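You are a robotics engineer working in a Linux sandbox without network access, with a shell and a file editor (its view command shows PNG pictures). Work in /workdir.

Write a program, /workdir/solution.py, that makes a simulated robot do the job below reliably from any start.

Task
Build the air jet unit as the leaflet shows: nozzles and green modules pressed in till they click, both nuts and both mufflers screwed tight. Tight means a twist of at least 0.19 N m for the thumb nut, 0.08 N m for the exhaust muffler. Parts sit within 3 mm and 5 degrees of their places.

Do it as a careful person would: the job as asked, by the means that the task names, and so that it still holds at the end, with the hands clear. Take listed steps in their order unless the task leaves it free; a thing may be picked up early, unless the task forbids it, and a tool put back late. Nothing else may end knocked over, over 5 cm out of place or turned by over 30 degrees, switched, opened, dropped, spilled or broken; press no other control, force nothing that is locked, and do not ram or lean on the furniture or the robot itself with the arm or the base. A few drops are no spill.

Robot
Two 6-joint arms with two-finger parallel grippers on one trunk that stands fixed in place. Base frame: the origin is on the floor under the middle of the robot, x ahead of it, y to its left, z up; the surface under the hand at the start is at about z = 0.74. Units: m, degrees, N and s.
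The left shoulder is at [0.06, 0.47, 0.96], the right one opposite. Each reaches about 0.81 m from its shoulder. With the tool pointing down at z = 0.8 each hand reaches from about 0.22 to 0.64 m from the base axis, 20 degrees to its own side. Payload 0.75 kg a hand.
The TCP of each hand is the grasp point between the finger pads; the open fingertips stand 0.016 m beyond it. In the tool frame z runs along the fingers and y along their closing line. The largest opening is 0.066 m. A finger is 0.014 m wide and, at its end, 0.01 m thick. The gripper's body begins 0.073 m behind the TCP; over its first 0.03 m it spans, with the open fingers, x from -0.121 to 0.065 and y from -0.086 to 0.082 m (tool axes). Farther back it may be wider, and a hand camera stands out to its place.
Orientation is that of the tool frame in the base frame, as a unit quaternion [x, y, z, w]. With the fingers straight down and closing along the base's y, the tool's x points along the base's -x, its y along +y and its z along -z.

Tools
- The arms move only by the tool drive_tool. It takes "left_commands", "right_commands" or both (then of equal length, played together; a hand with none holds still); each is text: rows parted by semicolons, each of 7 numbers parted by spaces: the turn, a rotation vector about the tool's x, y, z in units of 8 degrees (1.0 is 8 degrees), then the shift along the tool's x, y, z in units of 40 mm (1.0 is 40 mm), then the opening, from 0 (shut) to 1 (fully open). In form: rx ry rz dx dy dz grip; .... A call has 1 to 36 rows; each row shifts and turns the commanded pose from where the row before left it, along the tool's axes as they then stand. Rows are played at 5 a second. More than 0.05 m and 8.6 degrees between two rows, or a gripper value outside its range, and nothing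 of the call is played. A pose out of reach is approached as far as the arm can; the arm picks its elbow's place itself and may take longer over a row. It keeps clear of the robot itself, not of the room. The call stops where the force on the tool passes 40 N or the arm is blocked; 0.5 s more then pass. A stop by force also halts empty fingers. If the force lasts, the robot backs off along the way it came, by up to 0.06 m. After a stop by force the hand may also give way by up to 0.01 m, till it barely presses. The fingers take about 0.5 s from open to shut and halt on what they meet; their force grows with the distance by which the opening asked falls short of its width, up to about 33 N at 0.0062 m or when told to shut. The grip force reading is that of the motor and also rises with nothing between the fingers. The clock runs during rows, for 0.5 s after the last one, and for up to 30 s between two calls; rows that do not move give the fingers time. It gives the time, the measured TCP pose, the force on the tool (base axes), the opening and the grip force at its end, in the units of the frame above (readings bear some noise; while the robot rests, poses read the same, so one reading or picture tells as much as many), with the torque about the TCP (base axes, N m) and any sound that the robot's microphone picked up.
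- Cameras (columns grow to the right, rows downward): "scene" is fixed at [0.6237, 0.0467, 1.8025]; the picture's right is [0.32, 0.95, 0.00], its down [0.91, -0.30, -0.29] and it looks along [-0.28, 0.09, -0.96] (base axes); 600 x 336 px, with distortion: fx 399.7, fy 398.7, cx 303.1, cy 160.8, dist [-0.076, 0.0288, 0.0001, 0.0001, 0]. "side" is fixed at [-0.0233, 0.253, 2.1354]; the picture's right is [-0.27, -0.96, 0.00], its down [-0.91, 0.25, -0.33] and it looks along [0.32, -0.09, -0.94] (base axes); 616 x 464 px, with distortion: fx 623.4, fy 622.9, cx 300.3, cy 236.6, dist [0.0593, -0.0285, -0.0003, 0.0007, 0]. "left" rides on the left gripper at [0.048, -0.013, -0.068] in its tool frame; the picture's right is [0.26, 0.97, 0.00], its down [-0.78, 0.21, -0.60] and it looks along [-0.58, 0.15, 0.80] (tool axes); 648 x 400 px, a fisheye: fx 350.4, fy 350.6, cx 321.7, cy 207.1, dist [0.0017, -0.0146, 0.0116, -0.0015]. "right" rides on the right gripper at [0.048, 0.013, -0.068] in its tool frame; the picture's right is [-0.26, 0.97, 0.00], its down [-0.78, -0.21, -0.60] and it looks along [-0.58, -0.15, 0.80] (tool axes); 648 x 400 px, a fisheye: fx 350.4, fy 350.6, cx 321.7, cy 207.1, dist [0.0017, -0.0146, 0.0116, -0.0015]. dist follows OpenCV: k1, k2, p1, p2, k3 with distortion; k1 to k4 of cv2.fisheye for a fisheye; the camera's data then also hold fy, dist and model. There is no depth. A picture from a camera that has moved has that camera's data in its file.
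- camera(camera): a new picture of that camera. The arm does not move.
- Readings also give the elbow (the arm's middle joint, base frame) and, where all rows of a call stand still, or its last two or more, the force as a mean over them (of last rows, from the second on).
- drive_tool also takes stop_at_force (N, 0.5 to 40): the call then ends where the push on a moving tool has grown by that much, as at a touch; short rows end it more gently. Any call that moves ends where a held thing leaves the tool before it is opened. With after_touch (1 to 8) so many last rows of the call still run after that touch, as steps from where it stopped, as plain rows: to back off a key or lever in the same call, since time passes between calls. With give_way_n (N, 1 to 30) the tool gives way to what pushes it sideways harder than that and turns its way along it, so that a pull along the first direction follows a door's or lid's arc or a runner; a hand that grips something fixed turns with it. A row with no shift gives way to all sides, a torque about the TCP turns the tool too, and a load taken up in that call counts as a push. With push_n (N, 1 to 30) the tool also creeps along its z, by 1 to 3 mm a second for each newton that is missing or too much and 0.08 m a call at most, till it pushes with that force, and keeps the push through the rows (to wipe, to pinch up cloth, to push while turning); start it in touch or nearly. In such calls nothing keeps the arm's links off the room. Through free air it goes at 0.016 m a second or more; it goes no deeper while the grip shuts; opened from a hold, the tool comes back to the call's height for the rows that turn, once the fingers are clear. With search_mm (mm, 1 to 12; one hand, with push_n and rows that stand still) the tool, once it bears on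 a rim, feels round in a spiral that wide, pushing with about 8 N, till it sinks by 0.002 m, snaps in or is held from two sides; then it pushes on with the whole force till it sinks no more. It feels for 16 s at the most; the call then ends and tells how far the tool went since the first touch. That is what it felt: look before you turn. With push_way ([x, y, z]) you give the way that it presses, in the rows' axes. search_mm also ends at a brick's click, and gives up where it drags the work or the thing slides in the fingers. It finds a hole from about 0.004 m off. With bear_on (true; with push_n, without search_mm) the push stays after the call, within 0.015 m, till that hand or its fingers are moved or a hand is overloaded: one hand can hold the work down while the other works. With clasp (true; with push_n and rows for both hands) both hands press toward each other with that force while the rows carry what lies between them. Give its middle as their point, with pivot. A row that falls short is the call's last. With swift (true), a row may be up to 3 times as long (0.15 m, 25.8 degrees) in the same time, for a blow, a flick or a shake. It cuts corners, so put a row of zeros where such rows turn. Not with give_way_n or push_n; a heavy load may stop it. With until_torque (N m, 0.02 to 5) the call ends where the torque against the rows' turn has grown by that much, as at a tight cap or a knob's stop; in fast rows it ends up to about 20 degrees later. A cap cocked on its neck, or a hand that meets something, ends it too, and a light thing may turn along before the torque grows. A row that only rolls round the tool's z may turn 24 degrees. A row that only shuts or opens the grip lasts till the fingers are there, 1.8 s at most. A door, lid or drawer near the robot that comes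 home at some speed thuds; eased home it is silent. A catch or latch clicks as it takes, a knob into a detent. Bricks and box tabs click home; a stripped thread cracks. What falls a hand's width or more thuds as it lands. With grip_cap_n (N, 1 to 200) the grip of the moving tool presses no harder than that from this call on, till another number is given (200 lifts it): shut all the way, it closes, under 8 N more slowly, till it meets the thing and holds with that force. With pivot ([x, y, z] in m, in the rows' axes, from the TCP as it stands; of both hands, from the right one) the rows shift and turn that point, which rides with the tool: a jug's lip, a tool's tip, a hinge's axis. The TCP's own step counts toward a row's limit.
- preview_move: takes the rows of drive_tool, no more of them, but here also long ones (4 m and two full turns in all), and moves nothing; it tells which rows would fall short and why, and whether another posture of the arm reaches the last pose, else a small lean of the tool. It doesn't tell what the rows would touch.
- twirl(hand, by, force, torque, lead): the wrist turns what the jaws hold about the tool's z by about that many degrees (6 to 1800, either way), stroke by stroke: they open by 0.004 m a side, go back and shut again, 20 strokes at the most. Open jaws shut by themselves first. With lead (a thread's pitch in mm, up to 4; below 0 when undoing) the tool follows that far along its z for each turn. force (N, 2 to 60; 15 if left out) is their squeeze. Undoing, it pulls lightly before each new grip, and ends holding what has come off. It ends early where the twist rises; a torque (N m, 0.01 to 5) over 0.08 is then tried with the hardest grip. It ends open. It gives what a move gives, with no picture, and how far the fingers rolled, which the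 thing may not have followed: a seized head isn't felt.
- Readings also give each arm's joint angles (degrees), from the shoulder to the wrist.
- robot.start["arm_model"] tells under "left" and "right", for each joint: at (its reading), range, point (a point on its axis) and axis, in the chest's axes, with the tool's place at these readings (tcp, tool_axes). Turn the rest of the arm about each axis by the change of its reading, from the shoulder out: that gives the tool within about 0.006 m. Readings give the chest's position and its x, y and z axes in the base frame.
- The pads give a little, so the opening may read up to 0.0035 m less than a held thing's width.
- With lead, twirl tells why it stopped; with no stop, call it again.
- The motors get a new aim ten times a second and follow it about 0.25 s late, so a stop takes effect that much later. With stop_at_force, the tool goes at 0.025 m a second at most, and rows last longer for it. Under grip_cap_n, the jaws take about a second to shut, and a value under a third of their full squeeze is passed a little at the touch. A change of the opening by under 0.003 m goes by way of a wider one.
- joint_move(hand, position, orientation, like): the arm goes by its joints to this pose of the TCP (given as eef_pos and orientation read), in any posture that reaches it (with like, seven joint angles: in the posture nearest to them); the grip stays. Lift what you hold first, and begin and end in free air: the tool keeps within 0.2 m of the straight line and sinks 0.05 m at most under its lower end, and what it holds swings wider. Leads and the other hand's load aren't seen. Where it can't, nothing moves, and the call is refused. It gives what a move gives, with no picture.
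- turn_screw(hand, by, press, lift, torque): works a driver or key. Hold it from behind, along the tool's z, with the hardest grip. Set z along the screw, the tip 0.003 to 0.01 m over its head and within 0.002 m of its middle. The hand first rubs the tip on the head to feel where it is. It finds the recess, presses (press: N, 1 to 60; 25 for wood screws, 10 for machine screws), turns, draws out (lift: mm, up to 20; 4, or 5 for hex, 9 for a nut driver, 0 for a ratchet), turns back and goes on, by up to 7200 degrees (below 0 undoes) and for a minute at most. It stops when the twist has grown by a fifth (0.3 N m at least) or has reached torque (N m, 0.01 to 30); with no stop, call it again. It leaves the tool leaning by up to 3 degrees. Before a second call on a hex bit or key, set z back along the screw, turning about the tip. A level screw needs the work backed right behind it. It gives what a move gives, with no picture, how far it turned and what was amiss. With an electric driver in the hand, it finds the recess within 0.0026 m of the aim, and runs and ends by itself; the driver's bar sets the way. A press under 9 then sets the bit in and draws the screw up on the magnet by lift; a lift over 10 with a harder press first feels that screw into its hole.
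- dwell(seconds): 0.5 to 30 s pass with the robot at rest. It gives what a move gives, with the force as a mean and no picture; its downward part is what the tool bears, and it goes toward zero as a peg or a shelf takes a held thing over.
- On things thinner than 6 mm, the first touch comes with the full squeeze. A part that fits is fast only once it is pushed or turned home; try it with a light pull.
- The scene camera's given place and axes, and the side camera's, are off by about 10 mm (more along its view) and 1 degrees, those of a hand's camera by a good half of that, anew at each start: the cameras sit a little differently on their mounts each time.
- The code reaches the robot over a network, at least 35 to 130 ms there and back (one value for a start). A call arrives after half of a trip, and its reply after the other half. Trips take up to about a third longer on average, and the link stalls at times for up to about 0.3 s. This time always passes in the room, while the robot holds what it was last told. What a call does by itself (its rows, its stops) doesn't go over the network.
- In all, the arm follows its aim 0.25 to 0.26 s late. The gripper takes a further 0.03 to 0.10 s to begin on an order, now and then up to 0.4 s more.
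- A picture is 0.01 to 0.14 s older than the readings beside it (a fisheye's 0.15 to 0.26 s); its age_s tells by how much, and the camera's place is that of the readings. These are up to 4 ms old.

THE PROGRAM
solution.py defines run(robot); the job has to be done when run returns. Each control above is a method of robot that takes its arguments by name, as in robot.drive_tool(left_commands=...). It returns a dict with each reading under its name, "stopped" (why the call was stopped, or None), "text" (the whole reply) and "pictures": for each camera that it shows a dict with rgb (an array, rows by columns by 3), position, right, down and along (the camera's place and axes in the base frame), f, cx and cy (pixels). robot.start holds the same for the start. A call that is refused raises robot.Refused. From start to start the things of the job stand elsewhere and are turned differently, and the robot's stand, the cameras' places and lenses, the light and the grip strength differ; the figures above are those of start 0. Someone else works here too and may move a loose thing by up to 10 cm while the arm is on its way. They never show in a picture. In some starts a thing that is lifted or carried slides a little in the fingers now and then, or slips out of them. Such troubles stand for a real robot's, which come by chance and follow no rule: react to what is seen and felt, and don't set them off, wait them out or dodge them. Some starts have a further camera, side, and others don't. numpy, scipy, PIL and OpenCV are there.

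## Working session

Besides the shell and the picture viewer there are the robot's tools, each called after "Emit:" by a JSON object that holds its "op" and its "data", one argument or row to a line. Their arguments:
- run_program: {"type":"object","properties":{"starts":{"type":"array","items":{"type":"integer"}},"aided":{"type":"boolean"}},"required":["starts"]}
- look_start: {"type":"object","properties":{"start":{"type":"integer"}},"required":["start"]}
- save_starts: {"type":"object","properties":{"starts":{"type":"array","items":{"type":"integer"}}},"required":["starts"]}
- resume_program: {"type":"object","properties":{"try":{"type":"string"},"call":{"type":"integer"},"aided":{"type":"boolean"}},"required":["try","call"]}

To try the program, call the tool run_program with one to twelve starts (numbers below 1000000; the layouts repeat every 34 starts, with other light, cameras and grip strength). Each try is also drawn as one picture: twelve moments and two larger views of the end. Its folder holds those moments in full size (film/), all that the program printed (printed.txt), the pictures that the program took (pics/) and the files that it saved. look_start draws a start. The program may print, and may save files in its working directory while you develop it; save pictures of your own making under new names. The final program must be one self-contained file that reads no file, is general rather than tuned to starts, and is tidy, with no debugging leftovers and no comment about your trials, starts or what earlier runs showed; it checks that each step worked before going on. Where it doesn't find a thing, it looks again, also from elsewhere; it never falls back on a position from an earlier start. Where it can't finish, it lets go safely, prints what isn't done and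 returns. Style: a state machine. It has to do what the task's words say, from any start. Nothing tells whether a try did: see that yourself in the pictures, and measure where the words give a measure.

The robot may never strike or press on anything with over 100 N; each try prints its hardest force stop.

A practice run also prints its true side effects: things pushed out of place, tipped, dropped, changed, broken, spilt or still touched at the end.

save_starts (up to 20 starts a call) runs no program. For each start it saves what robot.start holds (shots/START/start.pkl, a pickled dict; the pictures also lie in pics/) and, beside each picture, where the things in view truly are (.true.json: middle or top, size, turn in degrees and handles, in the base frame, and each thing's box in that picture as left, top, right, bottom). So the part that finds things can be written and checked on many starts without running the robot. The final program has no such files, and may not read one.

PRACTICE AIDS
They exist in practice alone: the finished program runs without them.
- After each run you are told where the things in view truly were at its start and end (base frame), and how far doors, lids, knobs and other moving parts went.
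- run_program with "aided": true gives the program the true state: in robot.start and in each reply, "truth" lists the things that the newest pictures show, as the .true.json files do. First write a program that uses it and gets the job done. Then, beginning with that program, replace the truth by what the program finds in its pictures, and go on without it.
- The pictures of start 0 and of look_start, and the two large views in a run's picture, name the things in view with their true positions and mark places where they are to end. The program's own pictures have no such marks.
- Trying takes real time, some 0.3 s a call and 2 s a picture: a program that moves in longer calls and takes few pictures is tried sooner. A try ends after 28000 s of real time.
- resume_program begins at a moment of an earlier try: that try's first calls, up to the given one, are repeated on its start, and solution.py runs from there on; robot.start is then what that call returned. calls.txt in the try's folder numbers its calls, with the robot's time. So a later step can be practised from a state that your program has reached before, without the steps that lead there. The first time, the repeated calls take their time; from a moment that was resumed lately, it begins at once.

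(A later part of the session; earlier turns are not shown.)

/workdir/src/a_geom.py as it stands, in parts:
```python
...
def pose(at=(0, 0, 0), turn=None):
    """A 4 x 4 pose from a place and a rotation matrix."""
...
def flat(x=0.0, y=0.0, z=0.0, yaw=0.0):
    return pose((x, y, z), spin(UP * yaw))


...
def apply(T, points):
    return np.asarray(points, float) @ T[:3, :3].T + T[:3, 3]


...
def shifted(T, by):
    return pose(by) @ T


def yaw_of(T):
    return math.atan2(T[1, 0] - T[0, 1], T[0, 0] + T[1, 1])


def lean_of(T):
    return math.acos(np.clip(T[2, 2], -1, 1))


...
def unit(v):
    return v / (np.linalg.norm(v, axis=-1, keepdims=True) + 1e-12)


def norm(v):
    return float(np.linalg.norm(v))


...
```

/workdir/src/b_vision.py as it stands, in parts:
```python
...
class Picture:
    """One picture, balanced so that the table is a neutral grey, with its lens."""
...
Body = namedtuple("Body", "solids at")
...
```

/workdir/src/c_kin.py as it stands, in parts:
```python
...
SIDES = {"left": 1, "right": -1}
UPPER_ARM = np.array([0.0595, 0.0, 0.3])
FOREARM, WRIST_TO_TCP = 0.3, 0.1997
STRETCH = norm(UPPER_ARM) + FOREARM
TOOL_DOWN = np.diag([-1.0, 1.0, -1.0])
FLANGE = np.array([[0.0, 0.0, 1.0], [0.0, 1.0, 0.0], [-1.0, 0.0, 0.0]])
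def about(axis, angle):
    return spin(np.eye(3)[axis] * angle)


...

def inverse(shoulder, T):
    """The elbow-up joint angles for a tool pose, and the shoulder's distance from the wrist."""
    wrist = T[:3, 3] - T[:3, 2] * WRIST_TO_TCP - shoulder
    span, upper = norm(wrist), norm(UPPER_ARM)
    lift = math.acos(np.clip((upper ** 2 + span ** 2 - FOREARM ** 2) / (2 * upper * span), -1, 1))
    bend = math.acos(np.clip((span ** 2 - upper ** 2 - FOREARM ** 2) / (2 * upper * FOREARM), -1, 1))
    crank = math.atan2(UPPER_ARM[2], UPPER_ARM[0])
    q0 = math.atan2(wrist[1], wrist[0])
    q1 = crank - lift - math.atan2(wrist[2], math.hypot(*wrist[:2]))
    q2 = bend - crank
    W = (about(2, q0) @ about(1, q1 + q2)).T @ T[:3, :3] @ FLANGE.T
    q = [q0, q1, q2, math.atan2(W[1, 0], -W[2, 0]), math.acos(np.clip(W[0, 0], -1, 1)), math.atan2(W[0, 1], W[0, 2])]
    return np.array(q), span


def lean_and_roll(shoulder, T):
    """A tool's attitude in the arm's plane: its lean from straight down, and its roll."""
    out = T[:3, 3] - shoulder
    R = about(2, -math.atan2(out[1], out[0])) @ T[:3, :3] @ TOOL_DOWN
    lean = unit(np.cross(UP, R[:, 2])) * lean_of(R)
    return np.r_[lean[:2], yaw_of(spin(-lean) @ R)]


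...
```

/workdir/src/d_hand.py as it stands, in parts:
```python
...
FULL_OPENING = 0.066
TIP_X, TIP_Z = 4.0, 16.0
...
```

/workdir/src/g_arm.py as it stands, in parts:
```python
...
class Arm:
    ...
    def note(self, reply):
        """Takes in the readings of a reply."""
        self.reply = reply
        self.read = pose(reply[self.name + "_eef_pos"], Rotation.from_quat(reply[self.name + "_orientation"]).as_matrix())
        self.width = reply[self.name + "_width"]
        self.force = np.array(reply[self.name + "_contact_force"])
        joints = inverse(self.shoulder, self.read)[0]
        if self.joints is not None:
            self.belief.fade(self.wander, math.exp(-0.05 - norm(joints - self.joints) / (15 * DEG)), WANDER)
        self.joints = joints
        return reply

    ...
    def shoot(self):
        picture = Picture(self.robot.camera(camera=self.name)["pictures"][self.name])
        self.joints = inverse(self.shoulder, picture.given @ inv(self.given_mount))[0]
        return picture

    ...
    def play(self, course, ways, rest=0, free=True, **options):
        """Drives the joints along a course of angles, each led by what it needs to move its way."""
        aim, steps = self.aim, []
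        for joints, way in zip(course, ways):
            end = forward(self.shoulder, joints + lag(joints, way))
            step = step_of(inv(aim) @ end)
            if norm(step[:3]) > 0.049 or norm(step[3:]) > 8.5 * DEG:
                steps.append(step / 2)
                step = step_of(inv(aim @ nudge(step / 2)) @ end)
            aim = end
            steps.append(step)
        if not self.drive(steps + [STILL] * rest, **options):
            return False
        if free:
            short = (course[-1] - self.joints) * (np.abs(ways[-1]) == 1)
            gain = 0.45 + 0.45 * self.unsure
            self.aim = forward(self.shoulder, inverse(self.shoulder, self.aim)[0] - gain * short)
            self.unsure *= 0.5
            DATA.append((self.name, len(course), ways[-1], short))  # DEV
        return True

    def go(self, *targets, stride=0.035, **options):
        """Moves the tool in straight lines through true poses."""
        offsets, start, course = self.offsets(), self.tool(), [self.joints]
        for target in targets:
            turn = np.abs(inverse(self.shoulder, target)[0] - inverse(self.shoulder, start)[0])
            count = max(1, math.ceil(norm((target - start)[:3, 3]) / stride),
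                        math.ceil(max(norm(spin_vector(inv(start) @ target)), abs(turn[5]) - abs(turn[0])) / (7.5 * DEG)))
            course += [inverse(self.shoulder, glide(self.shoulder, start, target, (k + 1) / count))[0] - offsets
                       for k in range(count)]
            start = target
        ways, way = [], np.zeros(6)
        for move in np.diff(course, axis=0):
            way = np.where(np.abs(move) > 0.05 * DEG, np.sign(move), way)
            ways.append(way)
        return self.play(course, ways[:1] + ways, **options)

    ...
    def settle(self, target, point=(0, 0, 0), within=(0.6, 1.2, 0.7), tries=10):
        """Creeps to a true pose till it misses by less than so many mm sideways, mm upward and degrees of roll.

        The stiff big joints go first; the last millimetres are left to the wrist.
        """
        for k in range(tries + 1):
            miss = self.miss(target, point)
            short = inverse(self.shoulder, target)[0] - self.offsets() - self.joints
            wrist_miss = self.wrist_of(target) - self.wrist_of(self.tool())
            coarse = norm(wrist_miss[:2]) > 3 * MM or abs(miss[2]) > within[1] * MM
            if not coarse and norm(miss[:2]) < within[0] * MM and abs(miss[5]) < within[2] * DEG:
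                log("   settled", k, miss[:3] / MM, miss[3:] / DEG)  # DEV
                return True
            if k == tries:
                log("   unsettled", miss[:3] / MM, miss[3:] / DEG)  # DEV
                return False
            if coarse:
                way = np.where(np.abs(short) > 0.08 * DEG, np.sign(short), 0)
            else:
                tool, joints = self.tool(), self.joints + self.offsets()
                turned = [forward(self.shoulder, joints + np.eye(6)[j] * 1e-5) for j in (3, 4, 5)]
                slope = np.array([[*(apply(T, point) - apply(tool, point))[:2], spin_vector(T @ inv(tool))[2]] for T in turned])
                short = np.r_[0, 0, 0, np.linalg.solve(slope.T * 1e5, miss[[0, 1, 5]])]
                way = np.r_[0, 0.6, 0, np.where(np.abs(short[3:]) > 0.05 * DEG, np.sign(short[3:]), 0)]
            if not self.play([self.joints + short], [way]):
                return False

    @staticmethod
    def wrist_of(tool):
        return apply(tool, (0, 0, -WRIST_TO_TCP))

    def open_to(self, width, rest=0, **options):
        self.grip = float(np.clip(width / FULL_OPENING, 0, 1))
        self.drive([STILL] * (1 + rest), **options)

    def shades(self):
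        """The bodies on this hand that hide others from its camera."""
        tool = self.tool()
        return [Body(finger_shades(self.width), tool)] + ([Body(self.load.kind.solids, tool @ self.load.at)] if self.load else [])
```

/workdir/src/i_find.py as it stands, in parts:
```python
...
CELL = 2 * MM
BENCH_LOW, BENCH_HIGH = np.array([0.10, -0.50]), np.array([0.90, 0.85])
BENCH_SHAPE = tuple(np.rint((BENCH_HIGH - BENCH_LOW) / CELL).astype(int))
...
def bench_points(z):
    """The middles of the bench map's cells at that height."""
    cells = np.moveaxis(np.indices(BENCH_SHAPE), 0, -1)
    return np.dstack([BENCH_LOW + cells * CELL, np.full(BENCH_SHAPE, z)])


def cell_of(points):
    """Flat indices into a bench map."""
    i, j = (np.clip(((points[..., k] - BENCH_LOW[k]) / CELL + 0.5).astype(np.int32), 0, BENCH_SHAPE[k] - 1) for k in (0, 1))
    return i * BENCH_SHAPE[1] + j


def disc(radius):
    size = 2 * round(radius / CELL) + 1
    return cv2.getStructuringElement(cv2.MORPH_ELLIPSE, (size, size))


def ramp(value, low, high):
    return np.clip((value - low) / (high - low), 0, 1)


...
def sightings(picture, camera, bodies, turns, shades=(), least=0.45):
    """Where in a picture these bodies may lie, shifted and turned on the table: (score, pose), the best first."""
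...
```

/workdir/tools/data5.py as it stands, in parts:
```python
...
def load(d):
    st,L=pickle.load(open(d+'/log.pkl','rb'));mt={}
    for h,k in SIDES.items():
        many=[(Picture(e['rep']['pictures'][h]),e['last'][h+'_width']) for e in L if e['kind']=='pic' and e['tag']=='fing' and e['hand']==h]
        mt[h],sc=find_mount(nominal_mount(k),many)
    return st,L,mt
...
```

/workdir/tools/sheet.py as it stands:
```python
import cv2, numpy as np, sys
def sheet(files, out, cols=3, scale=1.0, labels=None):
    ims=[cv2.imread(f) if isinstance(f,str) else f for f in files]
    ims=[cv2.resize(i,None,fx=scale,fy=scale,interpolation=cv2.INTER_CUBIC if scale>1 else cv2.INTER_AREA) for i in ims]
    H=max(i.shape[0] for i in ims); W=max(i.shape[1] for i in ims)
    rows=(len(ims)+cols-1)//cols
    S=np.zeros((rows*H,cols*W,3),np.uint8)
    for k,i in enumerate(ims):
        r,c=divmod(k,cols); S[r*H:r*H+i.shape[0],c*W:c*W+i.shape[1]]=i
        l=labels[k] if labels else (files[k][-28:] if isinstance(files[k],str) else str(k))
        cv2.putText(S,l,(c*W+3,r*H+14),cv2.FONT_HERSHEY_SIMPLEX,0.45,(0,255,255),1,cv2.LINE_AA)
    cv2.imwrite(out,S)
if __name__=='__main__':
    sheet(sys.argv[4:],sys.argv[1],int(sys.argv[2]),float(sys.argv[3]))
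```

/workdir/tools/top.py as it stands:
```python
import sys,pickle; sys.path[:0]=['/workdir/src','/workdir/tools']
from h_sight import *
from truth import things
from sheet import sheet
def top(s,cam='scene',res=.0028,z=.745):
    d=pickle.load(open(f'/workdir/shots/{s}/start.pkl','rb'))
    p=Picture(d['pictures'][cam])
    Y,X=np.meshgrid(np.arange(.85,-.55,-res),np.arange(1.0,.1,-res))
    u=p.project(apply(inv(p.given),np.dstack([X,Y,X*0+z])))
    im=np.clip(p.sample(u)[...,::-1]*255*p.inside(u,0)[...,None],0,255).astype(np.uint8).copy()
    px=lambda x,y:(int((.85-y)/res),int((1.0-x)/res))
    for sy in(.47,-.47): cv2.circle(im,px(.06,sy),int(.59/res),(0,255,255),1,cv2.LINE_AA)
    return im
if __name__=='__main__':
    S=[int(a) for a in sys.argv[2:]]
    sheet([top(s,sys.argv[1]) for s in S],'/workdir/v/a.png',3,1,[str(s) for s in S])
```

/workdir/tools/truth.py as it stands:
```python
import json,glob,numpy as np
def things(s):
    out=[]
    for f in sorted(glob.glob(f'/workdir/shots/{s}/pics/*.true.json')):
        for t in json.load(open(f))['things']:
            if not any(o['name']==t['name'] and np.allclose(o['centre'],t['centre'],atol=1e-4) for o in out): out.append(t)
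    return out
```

```bash
cd /workdir && python3 - <<'E'
s=open('src/c_kin.py').read()
a=s.index("def inverse(");b=s.index("def lean_and_roll")
s=s[:a]+'''def wrist_of(T):
    return T[..., :3, 3] - T[..., :3, 2] * WRIST_TO_TCP


def span_of(shoulder, T):
    """The wrist's distance from the shoulder."""
    return np.linalg.norm(wrist_of(T) - shoulder, axis=-1)


def inverse(shoulder, T):
    """The elbow-up joint angles for a tool pose, or for an array of them."""
    x, y, z = np.moveaxis(wrist_of(T) - shoulder, -1, 0)
    span, upper, crank = span_of(shoulder, T), norm(UPPER_ARM), math.atan2(UPPER_ARM[2], UPPER_ARM[0])
    lift = np.arccos(np.clip((upper ** 2 + span ** 2 - FOREARM ** 2) / (2 * upper * span), -1, 1))
    bend = np.arccos(np.clip((span ** 2 - upper ** 2 - FOREARM ** 2) / (2 * upper * FOREARM), -1, 1))
    q0, q1, q2 = np.arctan2(y, x), crank - lift - np.arctan2(z, np.hypot(x, y)), bend - crank
    c, s, level, down = np.cos(q0), np.sin(q0), np.cos(q1 + q2), np.sin(q1 + q2)
    forearm = np.stack([c * level, s * level, -down, -s, c, 0 * c, c * down, s * down, level], -1)
    W = forearm.reshape(*c.shape, 3, 3) @ T[..., :3, :3] @ FLANGE.T
    return np.stack([q0, q1, q2, np.arctan2(W[..., 1, 0], -W[..., 2, 0]), np.arccos(np.clip(W[..., 0, 0], -1, 1)),
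                     np.arctan2(W[..., 0, 1], W[..., 0, 2])], -1)


def within_reach(shoulder, T):
    """The pose, drawn toward the shoulder as far as it has to be."""
    out = wrist_of(T) - shoulder
    spare = math.sqrt(max(LONGEST ** 2 - out[2] ** 2, 0.01)) - norm(out[:2])
    return shifted(T, unit(out * [1, 1, 0]) * min(spare, 0))


'''+s[b:]
s=s.replace("STRETCH = norm(UPPER_ARM) + FOREARM\n","LONGEST = 0.601\n")
open('src/c_kin.py','w').write(s)
s=open('src/g_arm.py').read()
s=s.replace("inverse(self.shoulder, self.read)[0]","inverse(self.shoulder, self.read)").replace("inv(self.given_mount))[0]","inv(self.given_mount))").replace("self.aim)[0]","self.aim)").replace("target)[0]","target)").replace("start)[0]","start)").replace("/ count))[0]","/ count))").replace("self.wrist_of","wrist_of")
s=s.replace('''    @staticmethod
    def wrist_of(tool):
        return apply(tool, (0, 0, -WRIST_TO_TCP))

''','')
open('src/g_arm.py','w').write(s)
E
cat > src/e_parts.py <<'E'
from d_hand import *


# -------------------------------------------------------------- the parts

TABLE = 0.74
PITCHES = (-63, -21, 21, 63)

# A part's frame lies in the middle of its foot; lengths are in millimetres, angles in degrees.
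#   turns: after this turn it looks the same (0 if it is round)
#   tips:  how high on it the fingertips reach
#   holds: where it can be gripped: x, y, the tool's turn, the width there, a price
#   rim:   how far above its seat it first meets the manifold
#   entry: how far above its seat it rests once it is in the mouth
#   twist: the torque that counts as tight (N m)
Kind = namedtuple("Kind", "name solids turns tips holds rim entry fastening twist", defaults=[None] * 6)

NOZZLE = Kind("nozzle", [rod(0, 0, 0, 10, 8, "orange"), rod(0, 0, 10, 26, 14, "orange"),
                         rod(0, 0, 26, 39, 14, "orange", top=6.2), dot(0, 0, 39, 2.6, "dark")],
              0, 14, [(0, 0, 0, 14, 0)], 10, 0, "click")
VALVE = Kind("valve", [box(0, 12, 0, 23.2, 23.9, 36, "blue"), box(0, -18, 0, 31.5, 23.4, 24, "dark"),
                       dot(0, -18.3, 33, 6.2, "red")],
             360, 8, [(0, 8, 90, 24, 0), (0, 8, -90, 24, 0), (0, 0, 0, 60, 1.5), (0, 0, 180, 60, 1.5)], 6, 0, "rest")
BAR = Kind("bar", [box(0, 0, 0, 10, 236, 18, "red"), dot(-105, 0, 10, 7.3, "dark"), dot(105, 0, 10, 7.3, "dark")],
           180, 2, [(x, 0, 0, 18, (x / 40) ** 2) for x in (0, -30, 30, -60, 60)], 22, 0, "rest")
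NUT = Kind("nut", [rod(0, 0, 0, 6, 14, "brass"), rod(0, 0, 6, 16, 26, "brass"), dot(0, 0, 16, 7, "dark")],
           0, 5, [(0, 0, 0, 26, 0)], 12, 6.4, "thread", 0.19)
MODULE = Kind("module", [box(0, 0, 0, 8, 12, 20, None, traced=False), box(0, 0, 8, 35.3, 19.1, 27.2, "green"),
                         dot(0, 0, 36, 3.6, "brass")],
              180, 17, [(0, 0, 90, 20, 0), (0, 0, 0, 28, 0)], 8, 0, "click")
MUFFLER = Kind("muffler", [rod(0, 0, 0, 7, 9.6, None, traced=False), rod(0, 0, 7, 11.6, 17.8, "dark"),
                           rod(0, 0, 11.6, 37, 17, "white")],
               0, 17, [(0, 0, 0, 17, 0)], 7, 3.3, "thread", 0.08)

MANIFOLD = Kind("manifold", [
    box(0, 0, 0, 22, 270, 150, "grey", traced=False), box(0, -53, 22, 30.1, 163.8, 33.9, "dark"),
    *(rod(x, 62, 22, 31.2, 14.5, "brass") for x in PITCHES), *(rod(x, 62, 31.2, 32.8, 13.7, "dark") for x in PITCHES),
    *(rod(x, -45, 22, 29.3, 17.6, "brass") for x in (-116, 116)), *(dot(x, -45, 29.3, 10, "dark") for x in (-116, 116)),
    *(rod(x, 18, 22, 67, 6, None, traced=False) for x in (-105, 105))], 360)
TRAY = Kind("tray", [box(-5, 0, 0, 14, 150, 180, "grey", traced=False)], 360)


def spot(x, y, z, yaw=0):
    return flat(x * MM, y * MM, z * MM, yaw * DEG)


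# Where the parts stand in the tray, and where they are to end on the manifold, in the leaflet's order.
TRAY_SEATS = [*((NOZZLE, spot(0, y, 4)) for y in (-69, -23, 23, 69)),
              *((MODULE, spot(-55, y, 6, 90)) for y in (-69, -23, 23, 69)),
              *((MUFFLER, spot(50, y, 7)) for y in (-46, 46))]
UNIT_SEATS = [*((NOZZLE, spot(x, 62, 23)) for x in PITCHES), *((VALVE, spot(x, 6, 21.5)) for x in PITCHES),
              (BAR, spot(0, 18, 45)), *((NUT, spot(x, 18, 55)) for x in (-105, 105)),
              *((MODULE, spot(x, -53, 22)) for x in PITCHES), *((MUFFLER, spot(x, -45, 22.3)) for x in (-116, 116))]
# Flat corners of the manifold where a small part can stand while it changes hands.
UNIT_LEDGES = [spot(x, y, 22) for x in (-118, -100, 100, 118) for y in (56, -15)]
E
cat > src/j_plan.py <<'E'
from i_find import *


# --------------------------------------------------------------- planning

TILTS = (0, 6, 12, 18, 24, 30, 36, 42)
PICK_PLAY, DROP_PLAY = 14, 8
MARGINS = ((0, np.inf), (2, 8.0), (4, 1.0), (8, 0.3), (14, 0.1))
HOP = 1.0

Grasp = namedtuple("Grasp", "at across price")


def grasp_at(kind, hold, tilt):
    """The tool's pose in a part's frame, leaning about the closing line so as to reach farther."""
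    x, y, yaw, across, price = hold
    lowest = 8 * math.cos(tilt) + 7 * abs(math.sin(tilt))
    at = spot(x, y, kind.tips + lowest, yaw) @ pose(turn=TOOL_DOWN @ about(1, -tilt)) @ spot(0, 0, -8)
    return Grasp(at, across, price)


def grasps_of(kind):
    return [grasp_at(kind, hold, tilt * DEG) for hold in kind.holds for tilt in TILTS]


def twins_of(kind):
    """The turns after which a part fits as before."""
    return np.array([spot(0, 0, 0, yaw) for yaw in range(0, 360, kind.turns or 15)])


def tilt_of(tool):
    return math.pi - lean_of(tool)


def lattice(x, y, z, step):
    x, y = (np.linspace(*ends, math.ceil((ends[1] - ends[0]) / step) + 1) for ends in (x, y))
    return np.stack(np.meshgrid(x, y, [z]), -1).reshape(-1, 3)


BODY_FACE = np.vstack([lattice((-45, 45), (-86, 86), -70, 18), lattice((-121, -60), (-40, 40), -70, 18),
                       lattice((55, 68), (-30, 30), -62, 15)]) * MM
BODY_RIM = np.array([(x, side * y, z) for x, y in ((-121, 40), (-45, 86), (45, 86), (68, 30))
                     for side in (-1, 1) for z in (-73, -103)]) * MM


def hand_points(opening):
    """Points on the fingers' skin and on the gripper's underside, for an opening in mm."""
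    points = []
    for back in (0, 8, 16, 24, 34, 46, 60):
        half, thick = max(7, 5 + 0.29 * back), max(10, 2 + 0.45 * back)
        ring = lattice((-half, half), (opening / 2, opening / 2 + thick), TIP_Z - back, 14)
        points += [ring, ring * [1, -1, 1]]
    return np.vstack([np.vstack(points) * MM, BODY_FACE])


def spread_out(poses, points):
    """Each of the points in each of the poses."""
    poses = poses.astype(np.float32)
    return (poses[:, :3, :3] @ points.T.astype(np.float32) + poses[:, :3, 3:]).transpose(0, 2, 1)


class Room:
    """What stands in the hands' way: the known things as a map of heights, and the edge of the bare bench."""

    def __init__(self, bodies, airspace):
        self.airspace = airspace.ravel()
        top = np.full(BENCH_SHAPE, TABLE, np.float32)
        for corners in sorted((apply(at, s.corners) for solids, at in bodies for s in solids), key=lambda c: c[:, 2].max()):
            hull = cv2.convexHull(((corners[:, :2] - BENCH_LOW)[:, ::-1] / CELL * 16).astype(np.int32))
            cv2.fillConvexPoly(top, hull, float(corners[:, 2].max() + MM), shift=4)
        self.tops = [(cv2.dilate(top, disc(margin * MM)).ravel(), price) for margin, price in MARGINS]
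        self.ceiling = top.max()

    def crowding(self, poses, points):
        """The price of bringing these points so near the known things, for each pose."""
        spread = spread_out(poses, points)
        which, low = np.nonzero(spread[..., 2] < self.ceiling)
        spread = spread[which, low]
        cells, price = cell_of(spread), np.zeros(len(poses))
        for top, dearness in self.tops:
            price[np.unique(which[top[cells] > spread[:, 2]])] += dearness
        return price

    def overhang(self, poses):
        """How far the gripper stands out beyond the bare bench; the leaflet behind it leans away."""
        rim = spread_out(poses, BODY_RIM)
        rim[..., 0] -= 0.25 * (rim[..., 2] - TABLE)
        return -self.airspace[cell_of(rim)].min(1)

    def price(self, arm, poses, opening):
        """How awkward each of these tool poses is for an arm; inf where it can't be taken."""
        span = span_of(arm.shoulder, poses)
        price = np.full(len(poses), np.inf)
        near = np.flatnonzero(span < 0.597)
        q = np.abs(inverse(arm.shoulder, poses[near]) - arm.offsets()) / DEG
        able = (q[:, 2] < 84) & (q[:, 3] < 70) & (q[:, 4] > 14) & (q[:, 4] < 120) & (q[:, 5] < 166)
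        near, q = near[able], q[able]
        rim = spread_out(poses[near], BODY_RIM)
        price[near] = (0.5 * ramp(span[near], 0.58, 0.597) ** 2 + 0.1 * (q[:, 5] / 180) ** 2 + 0.3 * ramp(q[:, 4], 30, 14)
                       + self.crowding(poses[near], hand_points(opening))
                       + (np.maximum(self.overhang(poses[near]) + 0.02, 0) / 0.03) ** 2
                       + 3 * ramp(rim[..., 0].min(1), 0.22, 0.17))
        return price


class Route:
    """The cheapest way for a part into its seat: directly, or set down and taken anew on the way."""

    def __init__(self, arms, room, kind, seat, stands):
        self.arms, self.room, self.kind, self.seat = arms, room, kind, seat
        self.grasps, self.twins = grasps_of(kind), twins_of(kind)
        yaws = np.array([spot(0, 0, 0, yaw) for yaw in range(0, kind.turns or 1, 15)])
        stands = (stands[:, None] @ yaws).reshape(-1, 4, 4)
        self.stands = stands[room.crowding(stands, self.footprint()) < 0.35]
        self.direct = {arm: np.array([self.seating(arm, grasp).min() for grasp in self.grasps]) for arm in arms}
        self.onward, self.from_stand = self.direct, None

    def footprint(self):
        corners = np.vstack([solid.corners for solid in self.kind.solids]) / MM
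        return lattice(*zip(corners.min(0)[:2] - 2, corners.max(0)[:2] + 2), 2.5, 8) * MM

    def prices(self, arm, places, grasp, play):
        """The price of a grasp on a part at each of these places, for each of its twins."""
        poses = (places[:, None] @ (self.twins @ grasp.at)).reshape(-1, 4, 4)
        price = self.room.price(arm, poses, min(grasp.across + play, FULL_OPENING / MM)).reshape(len(places), -1)
        return price + grasp.price + 0.25 * (tilt_of(grasp.at) / (30 * DEG)) ** 2

    def seating(self, arm, grasp):
        """Seating wants an upright hand, and rather the one that knows the manifold."""
        return (self.prices(arm, self.seat[None], grasp, DROP_PLAY)[0] + 2 * grasp.price
                + (tilt_of(grasp.at) / (18 * DEG)) ** 2 + (0.7 if arm is not self.arms[0] else 0))

    def allow_stands(self):
        """Works out what it costs to go on from each stand, and so with each grasp."""
        at_stand = {arm: np.array([self.prices(arm, self.stands, grasp, PICK_PLAY).min(1) for grasp in self.grasps])
                    for arm in self.arms}
        for _ in range(2):
            self.from_stand = HOP + np.min([(at_stand[arm] + self.onward[arm][:, None]).min(0) for arm in self.arms], axis=0)
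            self.onward = {arm: np.minimum(self.direct[arm], (at_stand[arm] + self.from_stand).min(1)) for arm in self.arms}

    def pick(self, place):
        """The best way to take the part from a place: price, arm, grasp, and the twin turn that it is taken by."""
        taking = {arm: np.array([self.prices(arm, place[None], grasp, PICK_PLAY)[0] for grasp in self.grasps])
                  for arm in self.arms}

        def best():
            totals = [(taking[arm] + self.onward[arm][:, None], arm) for arm in self.arms]
            total, arm = min(totals, key=lambda pair: pair[0].min())
            k, twin = np.unravel_index(total.argmin(), total.shape)
            return total.min(), arm, self.grasps[k], self.twins[twin]

        if best()[0] > HOP and self.from_stand is None and len(self.stands):
            self.allow_stands()
        return best()

    def drop(self, arm, grasp):
        """Where to bring the part with the grasp that it is held by: price, place, and whether that is its seat."""
        price = self.seating(arm, grasp)
        choice = (price.min(), self.seat @ self.twins[price.argmin()], True)
        if choice[0] > HOP and len(self.stands):
            if self.from_stand is None:
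                self.allow_stands()
            price = self.prices(arm, self.stands, grasp, DROP_PLAY) + self.from_stand[:, None]
            k, twin = np.unravel_index(price.argmin(), price.shape)
            if price.min() < choice[0]:
                choice = (price.min(), self.stands[k] @ self.twins[twin], False)
        return choice
E
cat > tools/tplan.py <<'E'
import sys,pickle,json,time; sys.path[:0]=['/workdir/src','/workdir/tools']
from j_plan import *
from truth import things
class A:
    def __init__(s,n): s.name=n;s.shoulder=np.array([.06,.47*SIDES[n],.96])
    def offsets(s): return np.zeros(6)
arms=[A('left'),A('right')]
def layout(s):
    T=things(s);g=lambda n:[flat(*t['centre'][:2],TABLE,t['yaw']*DEG) for t in T if t['name']==n]
    M=g('valve manifold')[0]@spot(0,-2.5,0);nz=g('air nozzle');tray=flat(*np.mean([a[:3,3] for a in nz],0),yaw_of(nz[0])+math.pi)
    parts=[(k,tray@a) for k,a in TRAY_SEATS]+[(VALVE,a) for a in g('solenoid valve')]+[(BAR,a) for a in g('clamp bar')]+[(NUT,a) for a in g('thumb nut')]
    d=pickle.load(open(f'/workdir/shots/{s}/start.pkl','rb'));p=Picture(d['pictures']['scene'])
    c=[a for sc,a in sightings(p,p.given,[Body(NUT.solids,flat(z=TABLE))],0,(),.6) if norm((a-parts[-1][1])[:2,3])>.04]
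    parts.append((NUT,shifted(c[0],UP*TABLE) if c else shifted(tray@spot(110,0,0),[0,0,0])))
    return M,tray,parts
for s in map(int,sys.argv[1:]):
    M,tray,parts=layout(s);fixed=[Body(MANIFOLD.solids,M),Body(TRAY.solids,tray)]
    pts=np.vstack([apply(at,so.corners) for sol,at in fixed+[Body(k.solids,a) for k,a in parts] for so in sol])
    m=np.zeros(BENCH_SHAPE,np.uint8);cv2.fillConvexPoly(m,cv2.convexHull(((pts[:,:2]-BENCH_LOW)[:,::-1]/CELL).astype(np.int32)),1)
    P=bench_points(TABLE);tab=(m>0)|((P[...,0]>pts[:,0].min())&(P[...,0]<.56)&(P[...,1]>-.3)&(P[...,1]<.6))
    air=cv2.dilate((tab|(P[...,0]<.3)).astype(np.uint8),disc(.04));air=(cv2.distanceTransform(air,2,5)-cv2.distanceTransform(1-air,2,5))*CELL
    st=P[::10,::10][cv2.erode(tab.astype(np.uint8),disc(.01))[::10,::10]>0]
    out=[];t0=time.time()
    for kind,seat in UNIT_SEATS:
        cand=[i for i,(k,a) in enumerate(parts) if k is kind];i=min(cand,key=lambda i:norm(parts[i][1][:2,3]-arms[0].shoulder[:2]));place=parts.pop(i)[1]
        room=Room(fixed+[Body(k.solids,a) for k,a in parts],air)
        stands=np.array([pose(p) for p in st]+([M@l for l in UNIT_LEDGES] if kind not in(VALVE,BAR) else []))
        R=Route(arms,room,kind,M@seat,stands);txt=''
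        for hop in range(4):
            pr,arm,g,tw=R.pick(place)
            if hop==0: txt='%.1f'%pr
            if not np.isfinite(pr): break
            _,place,done=R.drop(arm,g);txt+='%s%d%s'%(arm.name[0].upper(),round(tilt_of(g.at)/DEG),('*' if g.price else '')+('' if done else '^' if place[2,3]>.75 else '_'))
            if done: break
        fixed.append(Body(kind.solids,M@seat));out.append(kind.name[:2]+txt)
    print(s,' '.join(out),'%.0fs'%(time.time()-t0),flush=True)
E
(python3 tools/tplan.py 0 1 11 12 15 &  python3 tools/tplan.py 23 27 29 32 25; wait)
```

```text
0 no1.1R0_L0 no1.1R6_L0 no1.0R0_L0 no1.0R0_L0 va0.4L0 va1.5L0 va1.4L0 va2.8L24_L0 ba2.4L0 nu1.4R24_L0 nu1.5R0_L0 mo0.5L0 mo1.4L12 mo1.6R6_L6 mo1.4R0_L0 mu0.8R6 mu1.0R0_L0 23s
23 no1.0R6_L0 no1.0R6_L0 no1.0R6_L0 no1.0R0_L0 va0.5L0 va1.5L0 va1.5L0 va1.5L0 ba9.1L36*_L36 nu1.1L0 nu0.5L12 mo1.0R0_L0 mo1.4R0_L0 mo1.4R0_L0 mo1.4R0_L0 mu1.0R0_L0 mu0.7R0 25s
27 no0.6L12 no1.0L12 no1.1R12_L0 no1.0R0_L0 va0.8L6 va3.5L0 va1.4L0 va6.3L24*_L0 ba7.9L42 nu1.3L18 nuinf mo0.1L0 mo0.7L6 mo1.4R0_L0 mo1.4R0_L0 mu1.6L18 mu1.1R12_L0 18s
1 no1.2R12_L0 no1.0R6_L0 no1.0R6_L0 no1.0R0_L0 va0.5L0 va1.7L6 va1.8L6 va1.5L0 ba7.1L36 nu1.8L24_L0 nu1.6L30_L0 mo1.0R6_L0 mo1.4R0_L0 mo1.4R0_L0 mo1.4R0_L0 mu1.3R18_L0 mu1.1R0_L0 23s
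29 no1.1R12_L0 no1.0R6_L0 no1.0R6_L0 no1.2R0_L6 va0.4L0 va9.4L0 va1.7L6 va6.0L30*_L0 ba6.3L36 nu0.1L0 nu2.8L36_L6 mo1.0R6_L0 mo1.4R0_L0 mo1.4R0_L0 mo1.4R0_L0 mu1.3R18_L0 mu1.0R0_L0 14s
11 no0.1L0 no0.5L6 no1.3L24_L0 no1.3R24^L0 va0.4L0 va1.4L0 va1.4L0 va4.4L24_L0 ba8.3L36 nu2.0L36_L0 nu3.0R30_L18 mo0.4L0 mo0.9L0 mo1.6L18_L0 mo2.5L30_L12 mu0.5L12 mu2.4R18_L18 15s
32 no0.6L12 no1.0R6_L0 no1.0R6_L0 no1.0R6_L0 va0.5L0 va1.4L0 va2.8L12 va2.0L0 bainf nu3.4R30_L36_L0 nu4.0R42_L36_L0 mo0.2L0 mo1.6L12_L0 mo1.9L24_L0 mo2.5R6_L0_L0 mu1.0R6_L0 mu1.0R6_L0 14s
12 no0.1L6 no0.7L12 no1.1R12^L0 no1.1R12^L0 va0.4L0 va0.6L6 va2.4L6 va2.9L24_L0 bainf nu1.6L30_L0 nu2.0R18 mo0.4L0 mo1.2L12_L0 mo1.7L24_L0 mo2.2L36_L0 mu0.6L12 mu0.8R6 12s
25 no1.1R6_L0 no1.0R6_L0 no1.0R6_L0 no1.0R0_L0 va0.4L0 va2.1L0 va1.4L0 va2.6L12 ba6.3L36 nu1.1R0_L0 nu1.6L30_L0 mo1.0R0_L0 mo1.4R0_L0 mo1.4R0_L0 mo1.4R0_L0 mu1.2R18_L0 mu1.1R12_L0 20s
15 no1.0R6_L0 no1.0R0_L0 no1.0R6_L0 no1.1R0_L6 va0.4L0 va1.5L0 va6.1L30*_L6 va3.8L36_L0 ba7.2L0_L36 nu0.1L6 nu2.1R36_L6 mo1.0R0_L0 mo1.4R0_L0 mo1.4R0_L0 mo1.4R0_L0 mu1.0R0_L0 mu1.0R0_L0 17s
```

```bash
cd /workdir && python3 - <<'E'
import sys; sys.path[:0]=['/workdir/src','/workdir/tools']
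from j_plan import *
from truth import things
def span(sh,at,x,t,lean):
    g=grasp_at(BAR,(x,0,0,18,0),t*DEG)
    return min(span_of(sh,at@tw@g.at@pose(turn=about(0,l*DEG))) for tw in twins_of(BAR) for l in(lean,-lean))
for s in range(34):
    t=[t for t in things(s) if t['name']=='clamp bar'][0];at=flat(*t['centre'][:2],TABLE,t['yaw']*DEG)
    f=lambda x,tt,l:min(span(np.array([.06,.47*sd,.96]),at,xx,tt,l) for sd in(1,-1) for xx in(x,-x))
    if f(0,0,0)>.59: print(s,t['centre'][:2],t['yaw'],np.round([f(0,0,0),f(0,18,0),f(0,30,0),f(0,42,0),f(30,42,0),f(60,42,0),f(0,30,10),f(0,42,10),f(0,30,20),f(100,30,0)],3))
E
python3 tools/top.py scene 12 18 23 32 33 21
```

```text
5 [0.535, 0.107] -77.0 [0.598 0.55  0.523 0.502 0.483 0.465 0.499 0.477 0.481 0.46 ]
7 [0.549, 0.084] 107.0 [0.623 0.572 0.542 0.518 0.496 0.476 0.521 0.496 0.505 0.471]
11 [0.662, 0.36] -73.0 [0.612 0.585 0.572 0.564 0.558 0.552 0.54  0.532 0.511 0.55 ]
12 [0.617, 0.048] 88.0 [0.699 0.664 0.645 0.631 0.619 0.609 0.616 0.601 0.589 0.606]
18 [0.634, 0.134] 73.0 [0.665 0.653 0.65  0.649 0.65  0.651 0.615 0.615 0.583 0.65 ]
21 [0.569, 0.122] -113.0 [0.617 0.607 0.605 0.607 0.607 0.597 0.571 0.573 0.538 0.59 ]
23 [0.616, 0.029] -71.0 [0.71  0.657 0.625 0.6   0.577 0.555 0.606 0.58  0.592 0.55 ]
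25 [0.596, 0.185] -75.0 [0.607 0.565 0.542 0.525 0.51  0.496 0.515 0.497 0.493 0.492]
29 [0.585, 0.172] -89.0 [0.604 0.574 0.559 0.549 0.54  0.533 0.527 0.517 0.499 0.531]
32 [0.628, 0.1] -91.0 [0.678 0.646 0.63  0.618 0.608 0.599 0.599 0.587 0.571 0.596]
33 [0.571, 0.039] 81.0 [0.668 0.638 0.622 0.611 0.596 0.575 0.591 0.579 0.563 0.57 ]
```

View /workdir/v/a.png

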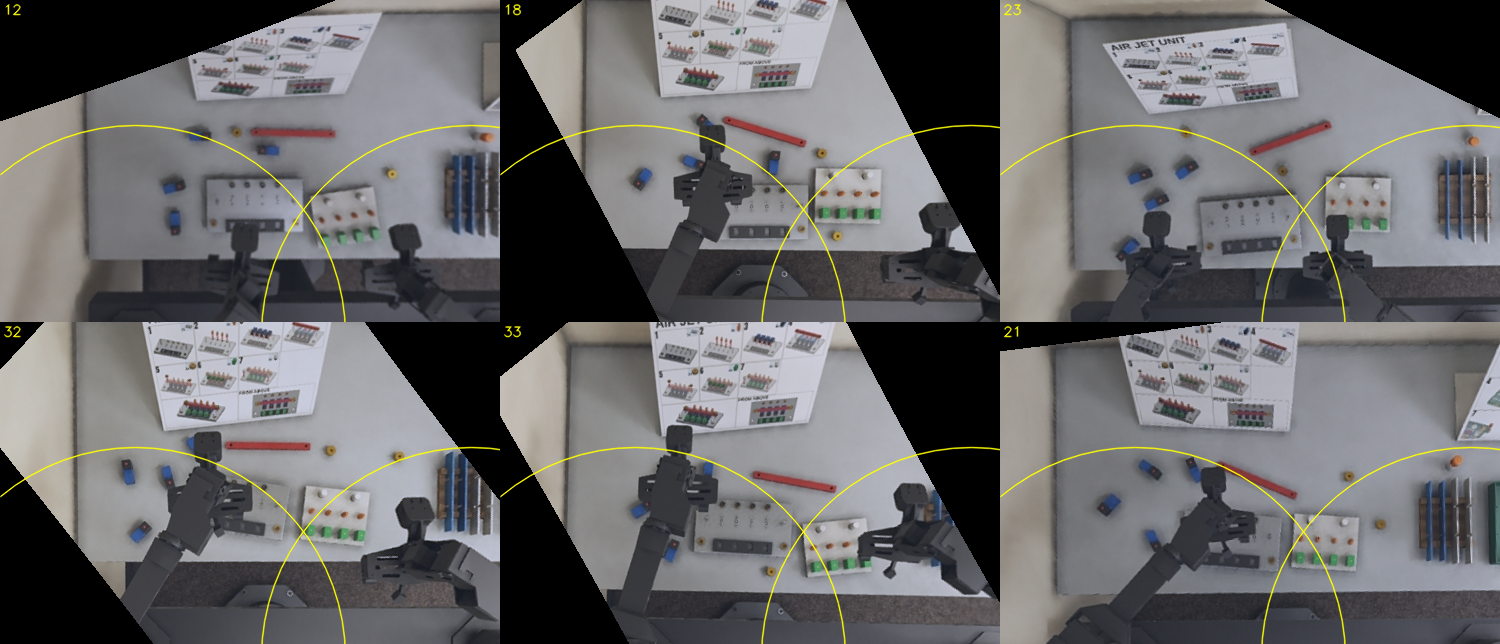

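```bash
cd /workdir && ls -la . src tools && wc -l src/*.py exp.py
```

```text
.:
total 64
drwxr-xr-x 10 agent agent 4096 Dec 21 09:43 .
drwxr-xr-x 22 root  root  4096 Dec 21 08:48 ..
drwxr-xr-x  2 agent agent 4096 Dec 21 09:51 __pycache__
-rw-r--r--  1 agent agent 4663 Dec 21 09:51 exp.py
drwxr-xr-x  2 agent agent 4096 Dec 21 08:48 pics
-rw-r--r--  1 agent agent 2016 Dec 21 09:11 probe.py
drwxr-xr-x 22 agent agent 4096 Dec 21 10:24 runs
drwxr-xr-x 36 agent agent 4096 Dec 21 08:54 shots
-rw-r--r--  1 agent agent 4142 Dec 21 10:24 solution.py
drwxr-xr-x  3 agent agent 4096 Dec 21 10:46 src
drwxr-xr-x  3 agent agent 4096 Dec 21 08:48 start0
drwxr-xr-x  2 agent agent 4096 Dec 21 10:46 tools
drwxr-xr-x  2 agent agent 4096 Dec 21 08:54 v

src:
total 80
drwxr-xr-x  3 agent agent  4096 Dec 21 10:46 .
drwxr-xr-x 10 agent agent  4096 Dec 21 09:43 ..
drwxr-xr-x  2 agent agent  4096 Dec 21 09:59 __pycache__
-rw-r--r--  1 agent agent   981 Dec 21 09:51 _dev.py
-rw-r--r--  1 agent agent  5111 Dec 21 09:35 a_geom.py
-rw-r--r--  1 agent agent 11402 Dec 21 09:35 b_vision.py
-rw-r--r--  1 agent agent  3105 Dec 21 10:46 c_kin.py
-rw-r--r--  1 agent agent  2707 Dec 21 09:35 d_hand.py
-rw-r--r--  1 agent agent  3484 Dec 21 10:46 e_parts.py
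-rw-r--r--  1 agent agent  2432 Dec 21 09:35 f_world.py
-rw-r--r--  1 agent agent  7676 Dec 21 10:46 g_arm.py
-rw-r--r--  1 agent agent  1612 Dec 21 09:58 h_sight.py
-rw-r--r--  1 agent agent  5287 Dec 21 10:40 i_find.py
-rw-r--r--  1 agent agent  8175 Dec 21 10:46 j_plan.py

tools:
total 56
drwxr-xr-x  2 agent agent 4096 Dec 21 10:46 .
drwxr-xr-x 10 agent agent 4096 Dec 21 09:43 ..
-rw-r--r--  1 agent agent  585 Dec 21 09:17 data5.py
-rw-r--r--  1 agent agent  628 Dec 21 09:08 dbg.py
-rw-r--r--  1 agent agent 2996 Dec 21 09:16 geofit.py
-rw-r--r--  1 agent agent 1108 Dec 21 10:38 hues.py
-rw-r--r--  1 agent agent  397 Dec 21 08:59 kin.py
-rw-r--r--  1 agent agent 1098 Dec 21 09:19 ortho.py
-rw-r--r--  1 agent agent 1344 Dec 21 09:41 plot.py
-rw-r--r--  1 agent agent  825 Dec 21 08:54 sheet.py
-rw-r--r--  1 agent agent 1348 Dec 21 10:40 tfind.py
-rw-r--r--  1 agent agent  805 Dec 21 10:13 top.py
-rw-r--r--  1 agent agent 2615 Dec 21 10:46 tplan.py
-rw-r--r--  1 agent agent  313 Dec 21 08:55 truth.py
   19 src/_dev.py
  148 src/a_geom.py
  215 src/b_vision.py
   75 src/c_kin.py
   56 src/d_hand.py
   55 src/e_parts.py
   66 src/f_world.py
  154 src/g_arm.py
   36 src/h_sight.py
  107 src/i_find.py
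  167 src/j_plan.py
   69 exp.py
 1167 total
```

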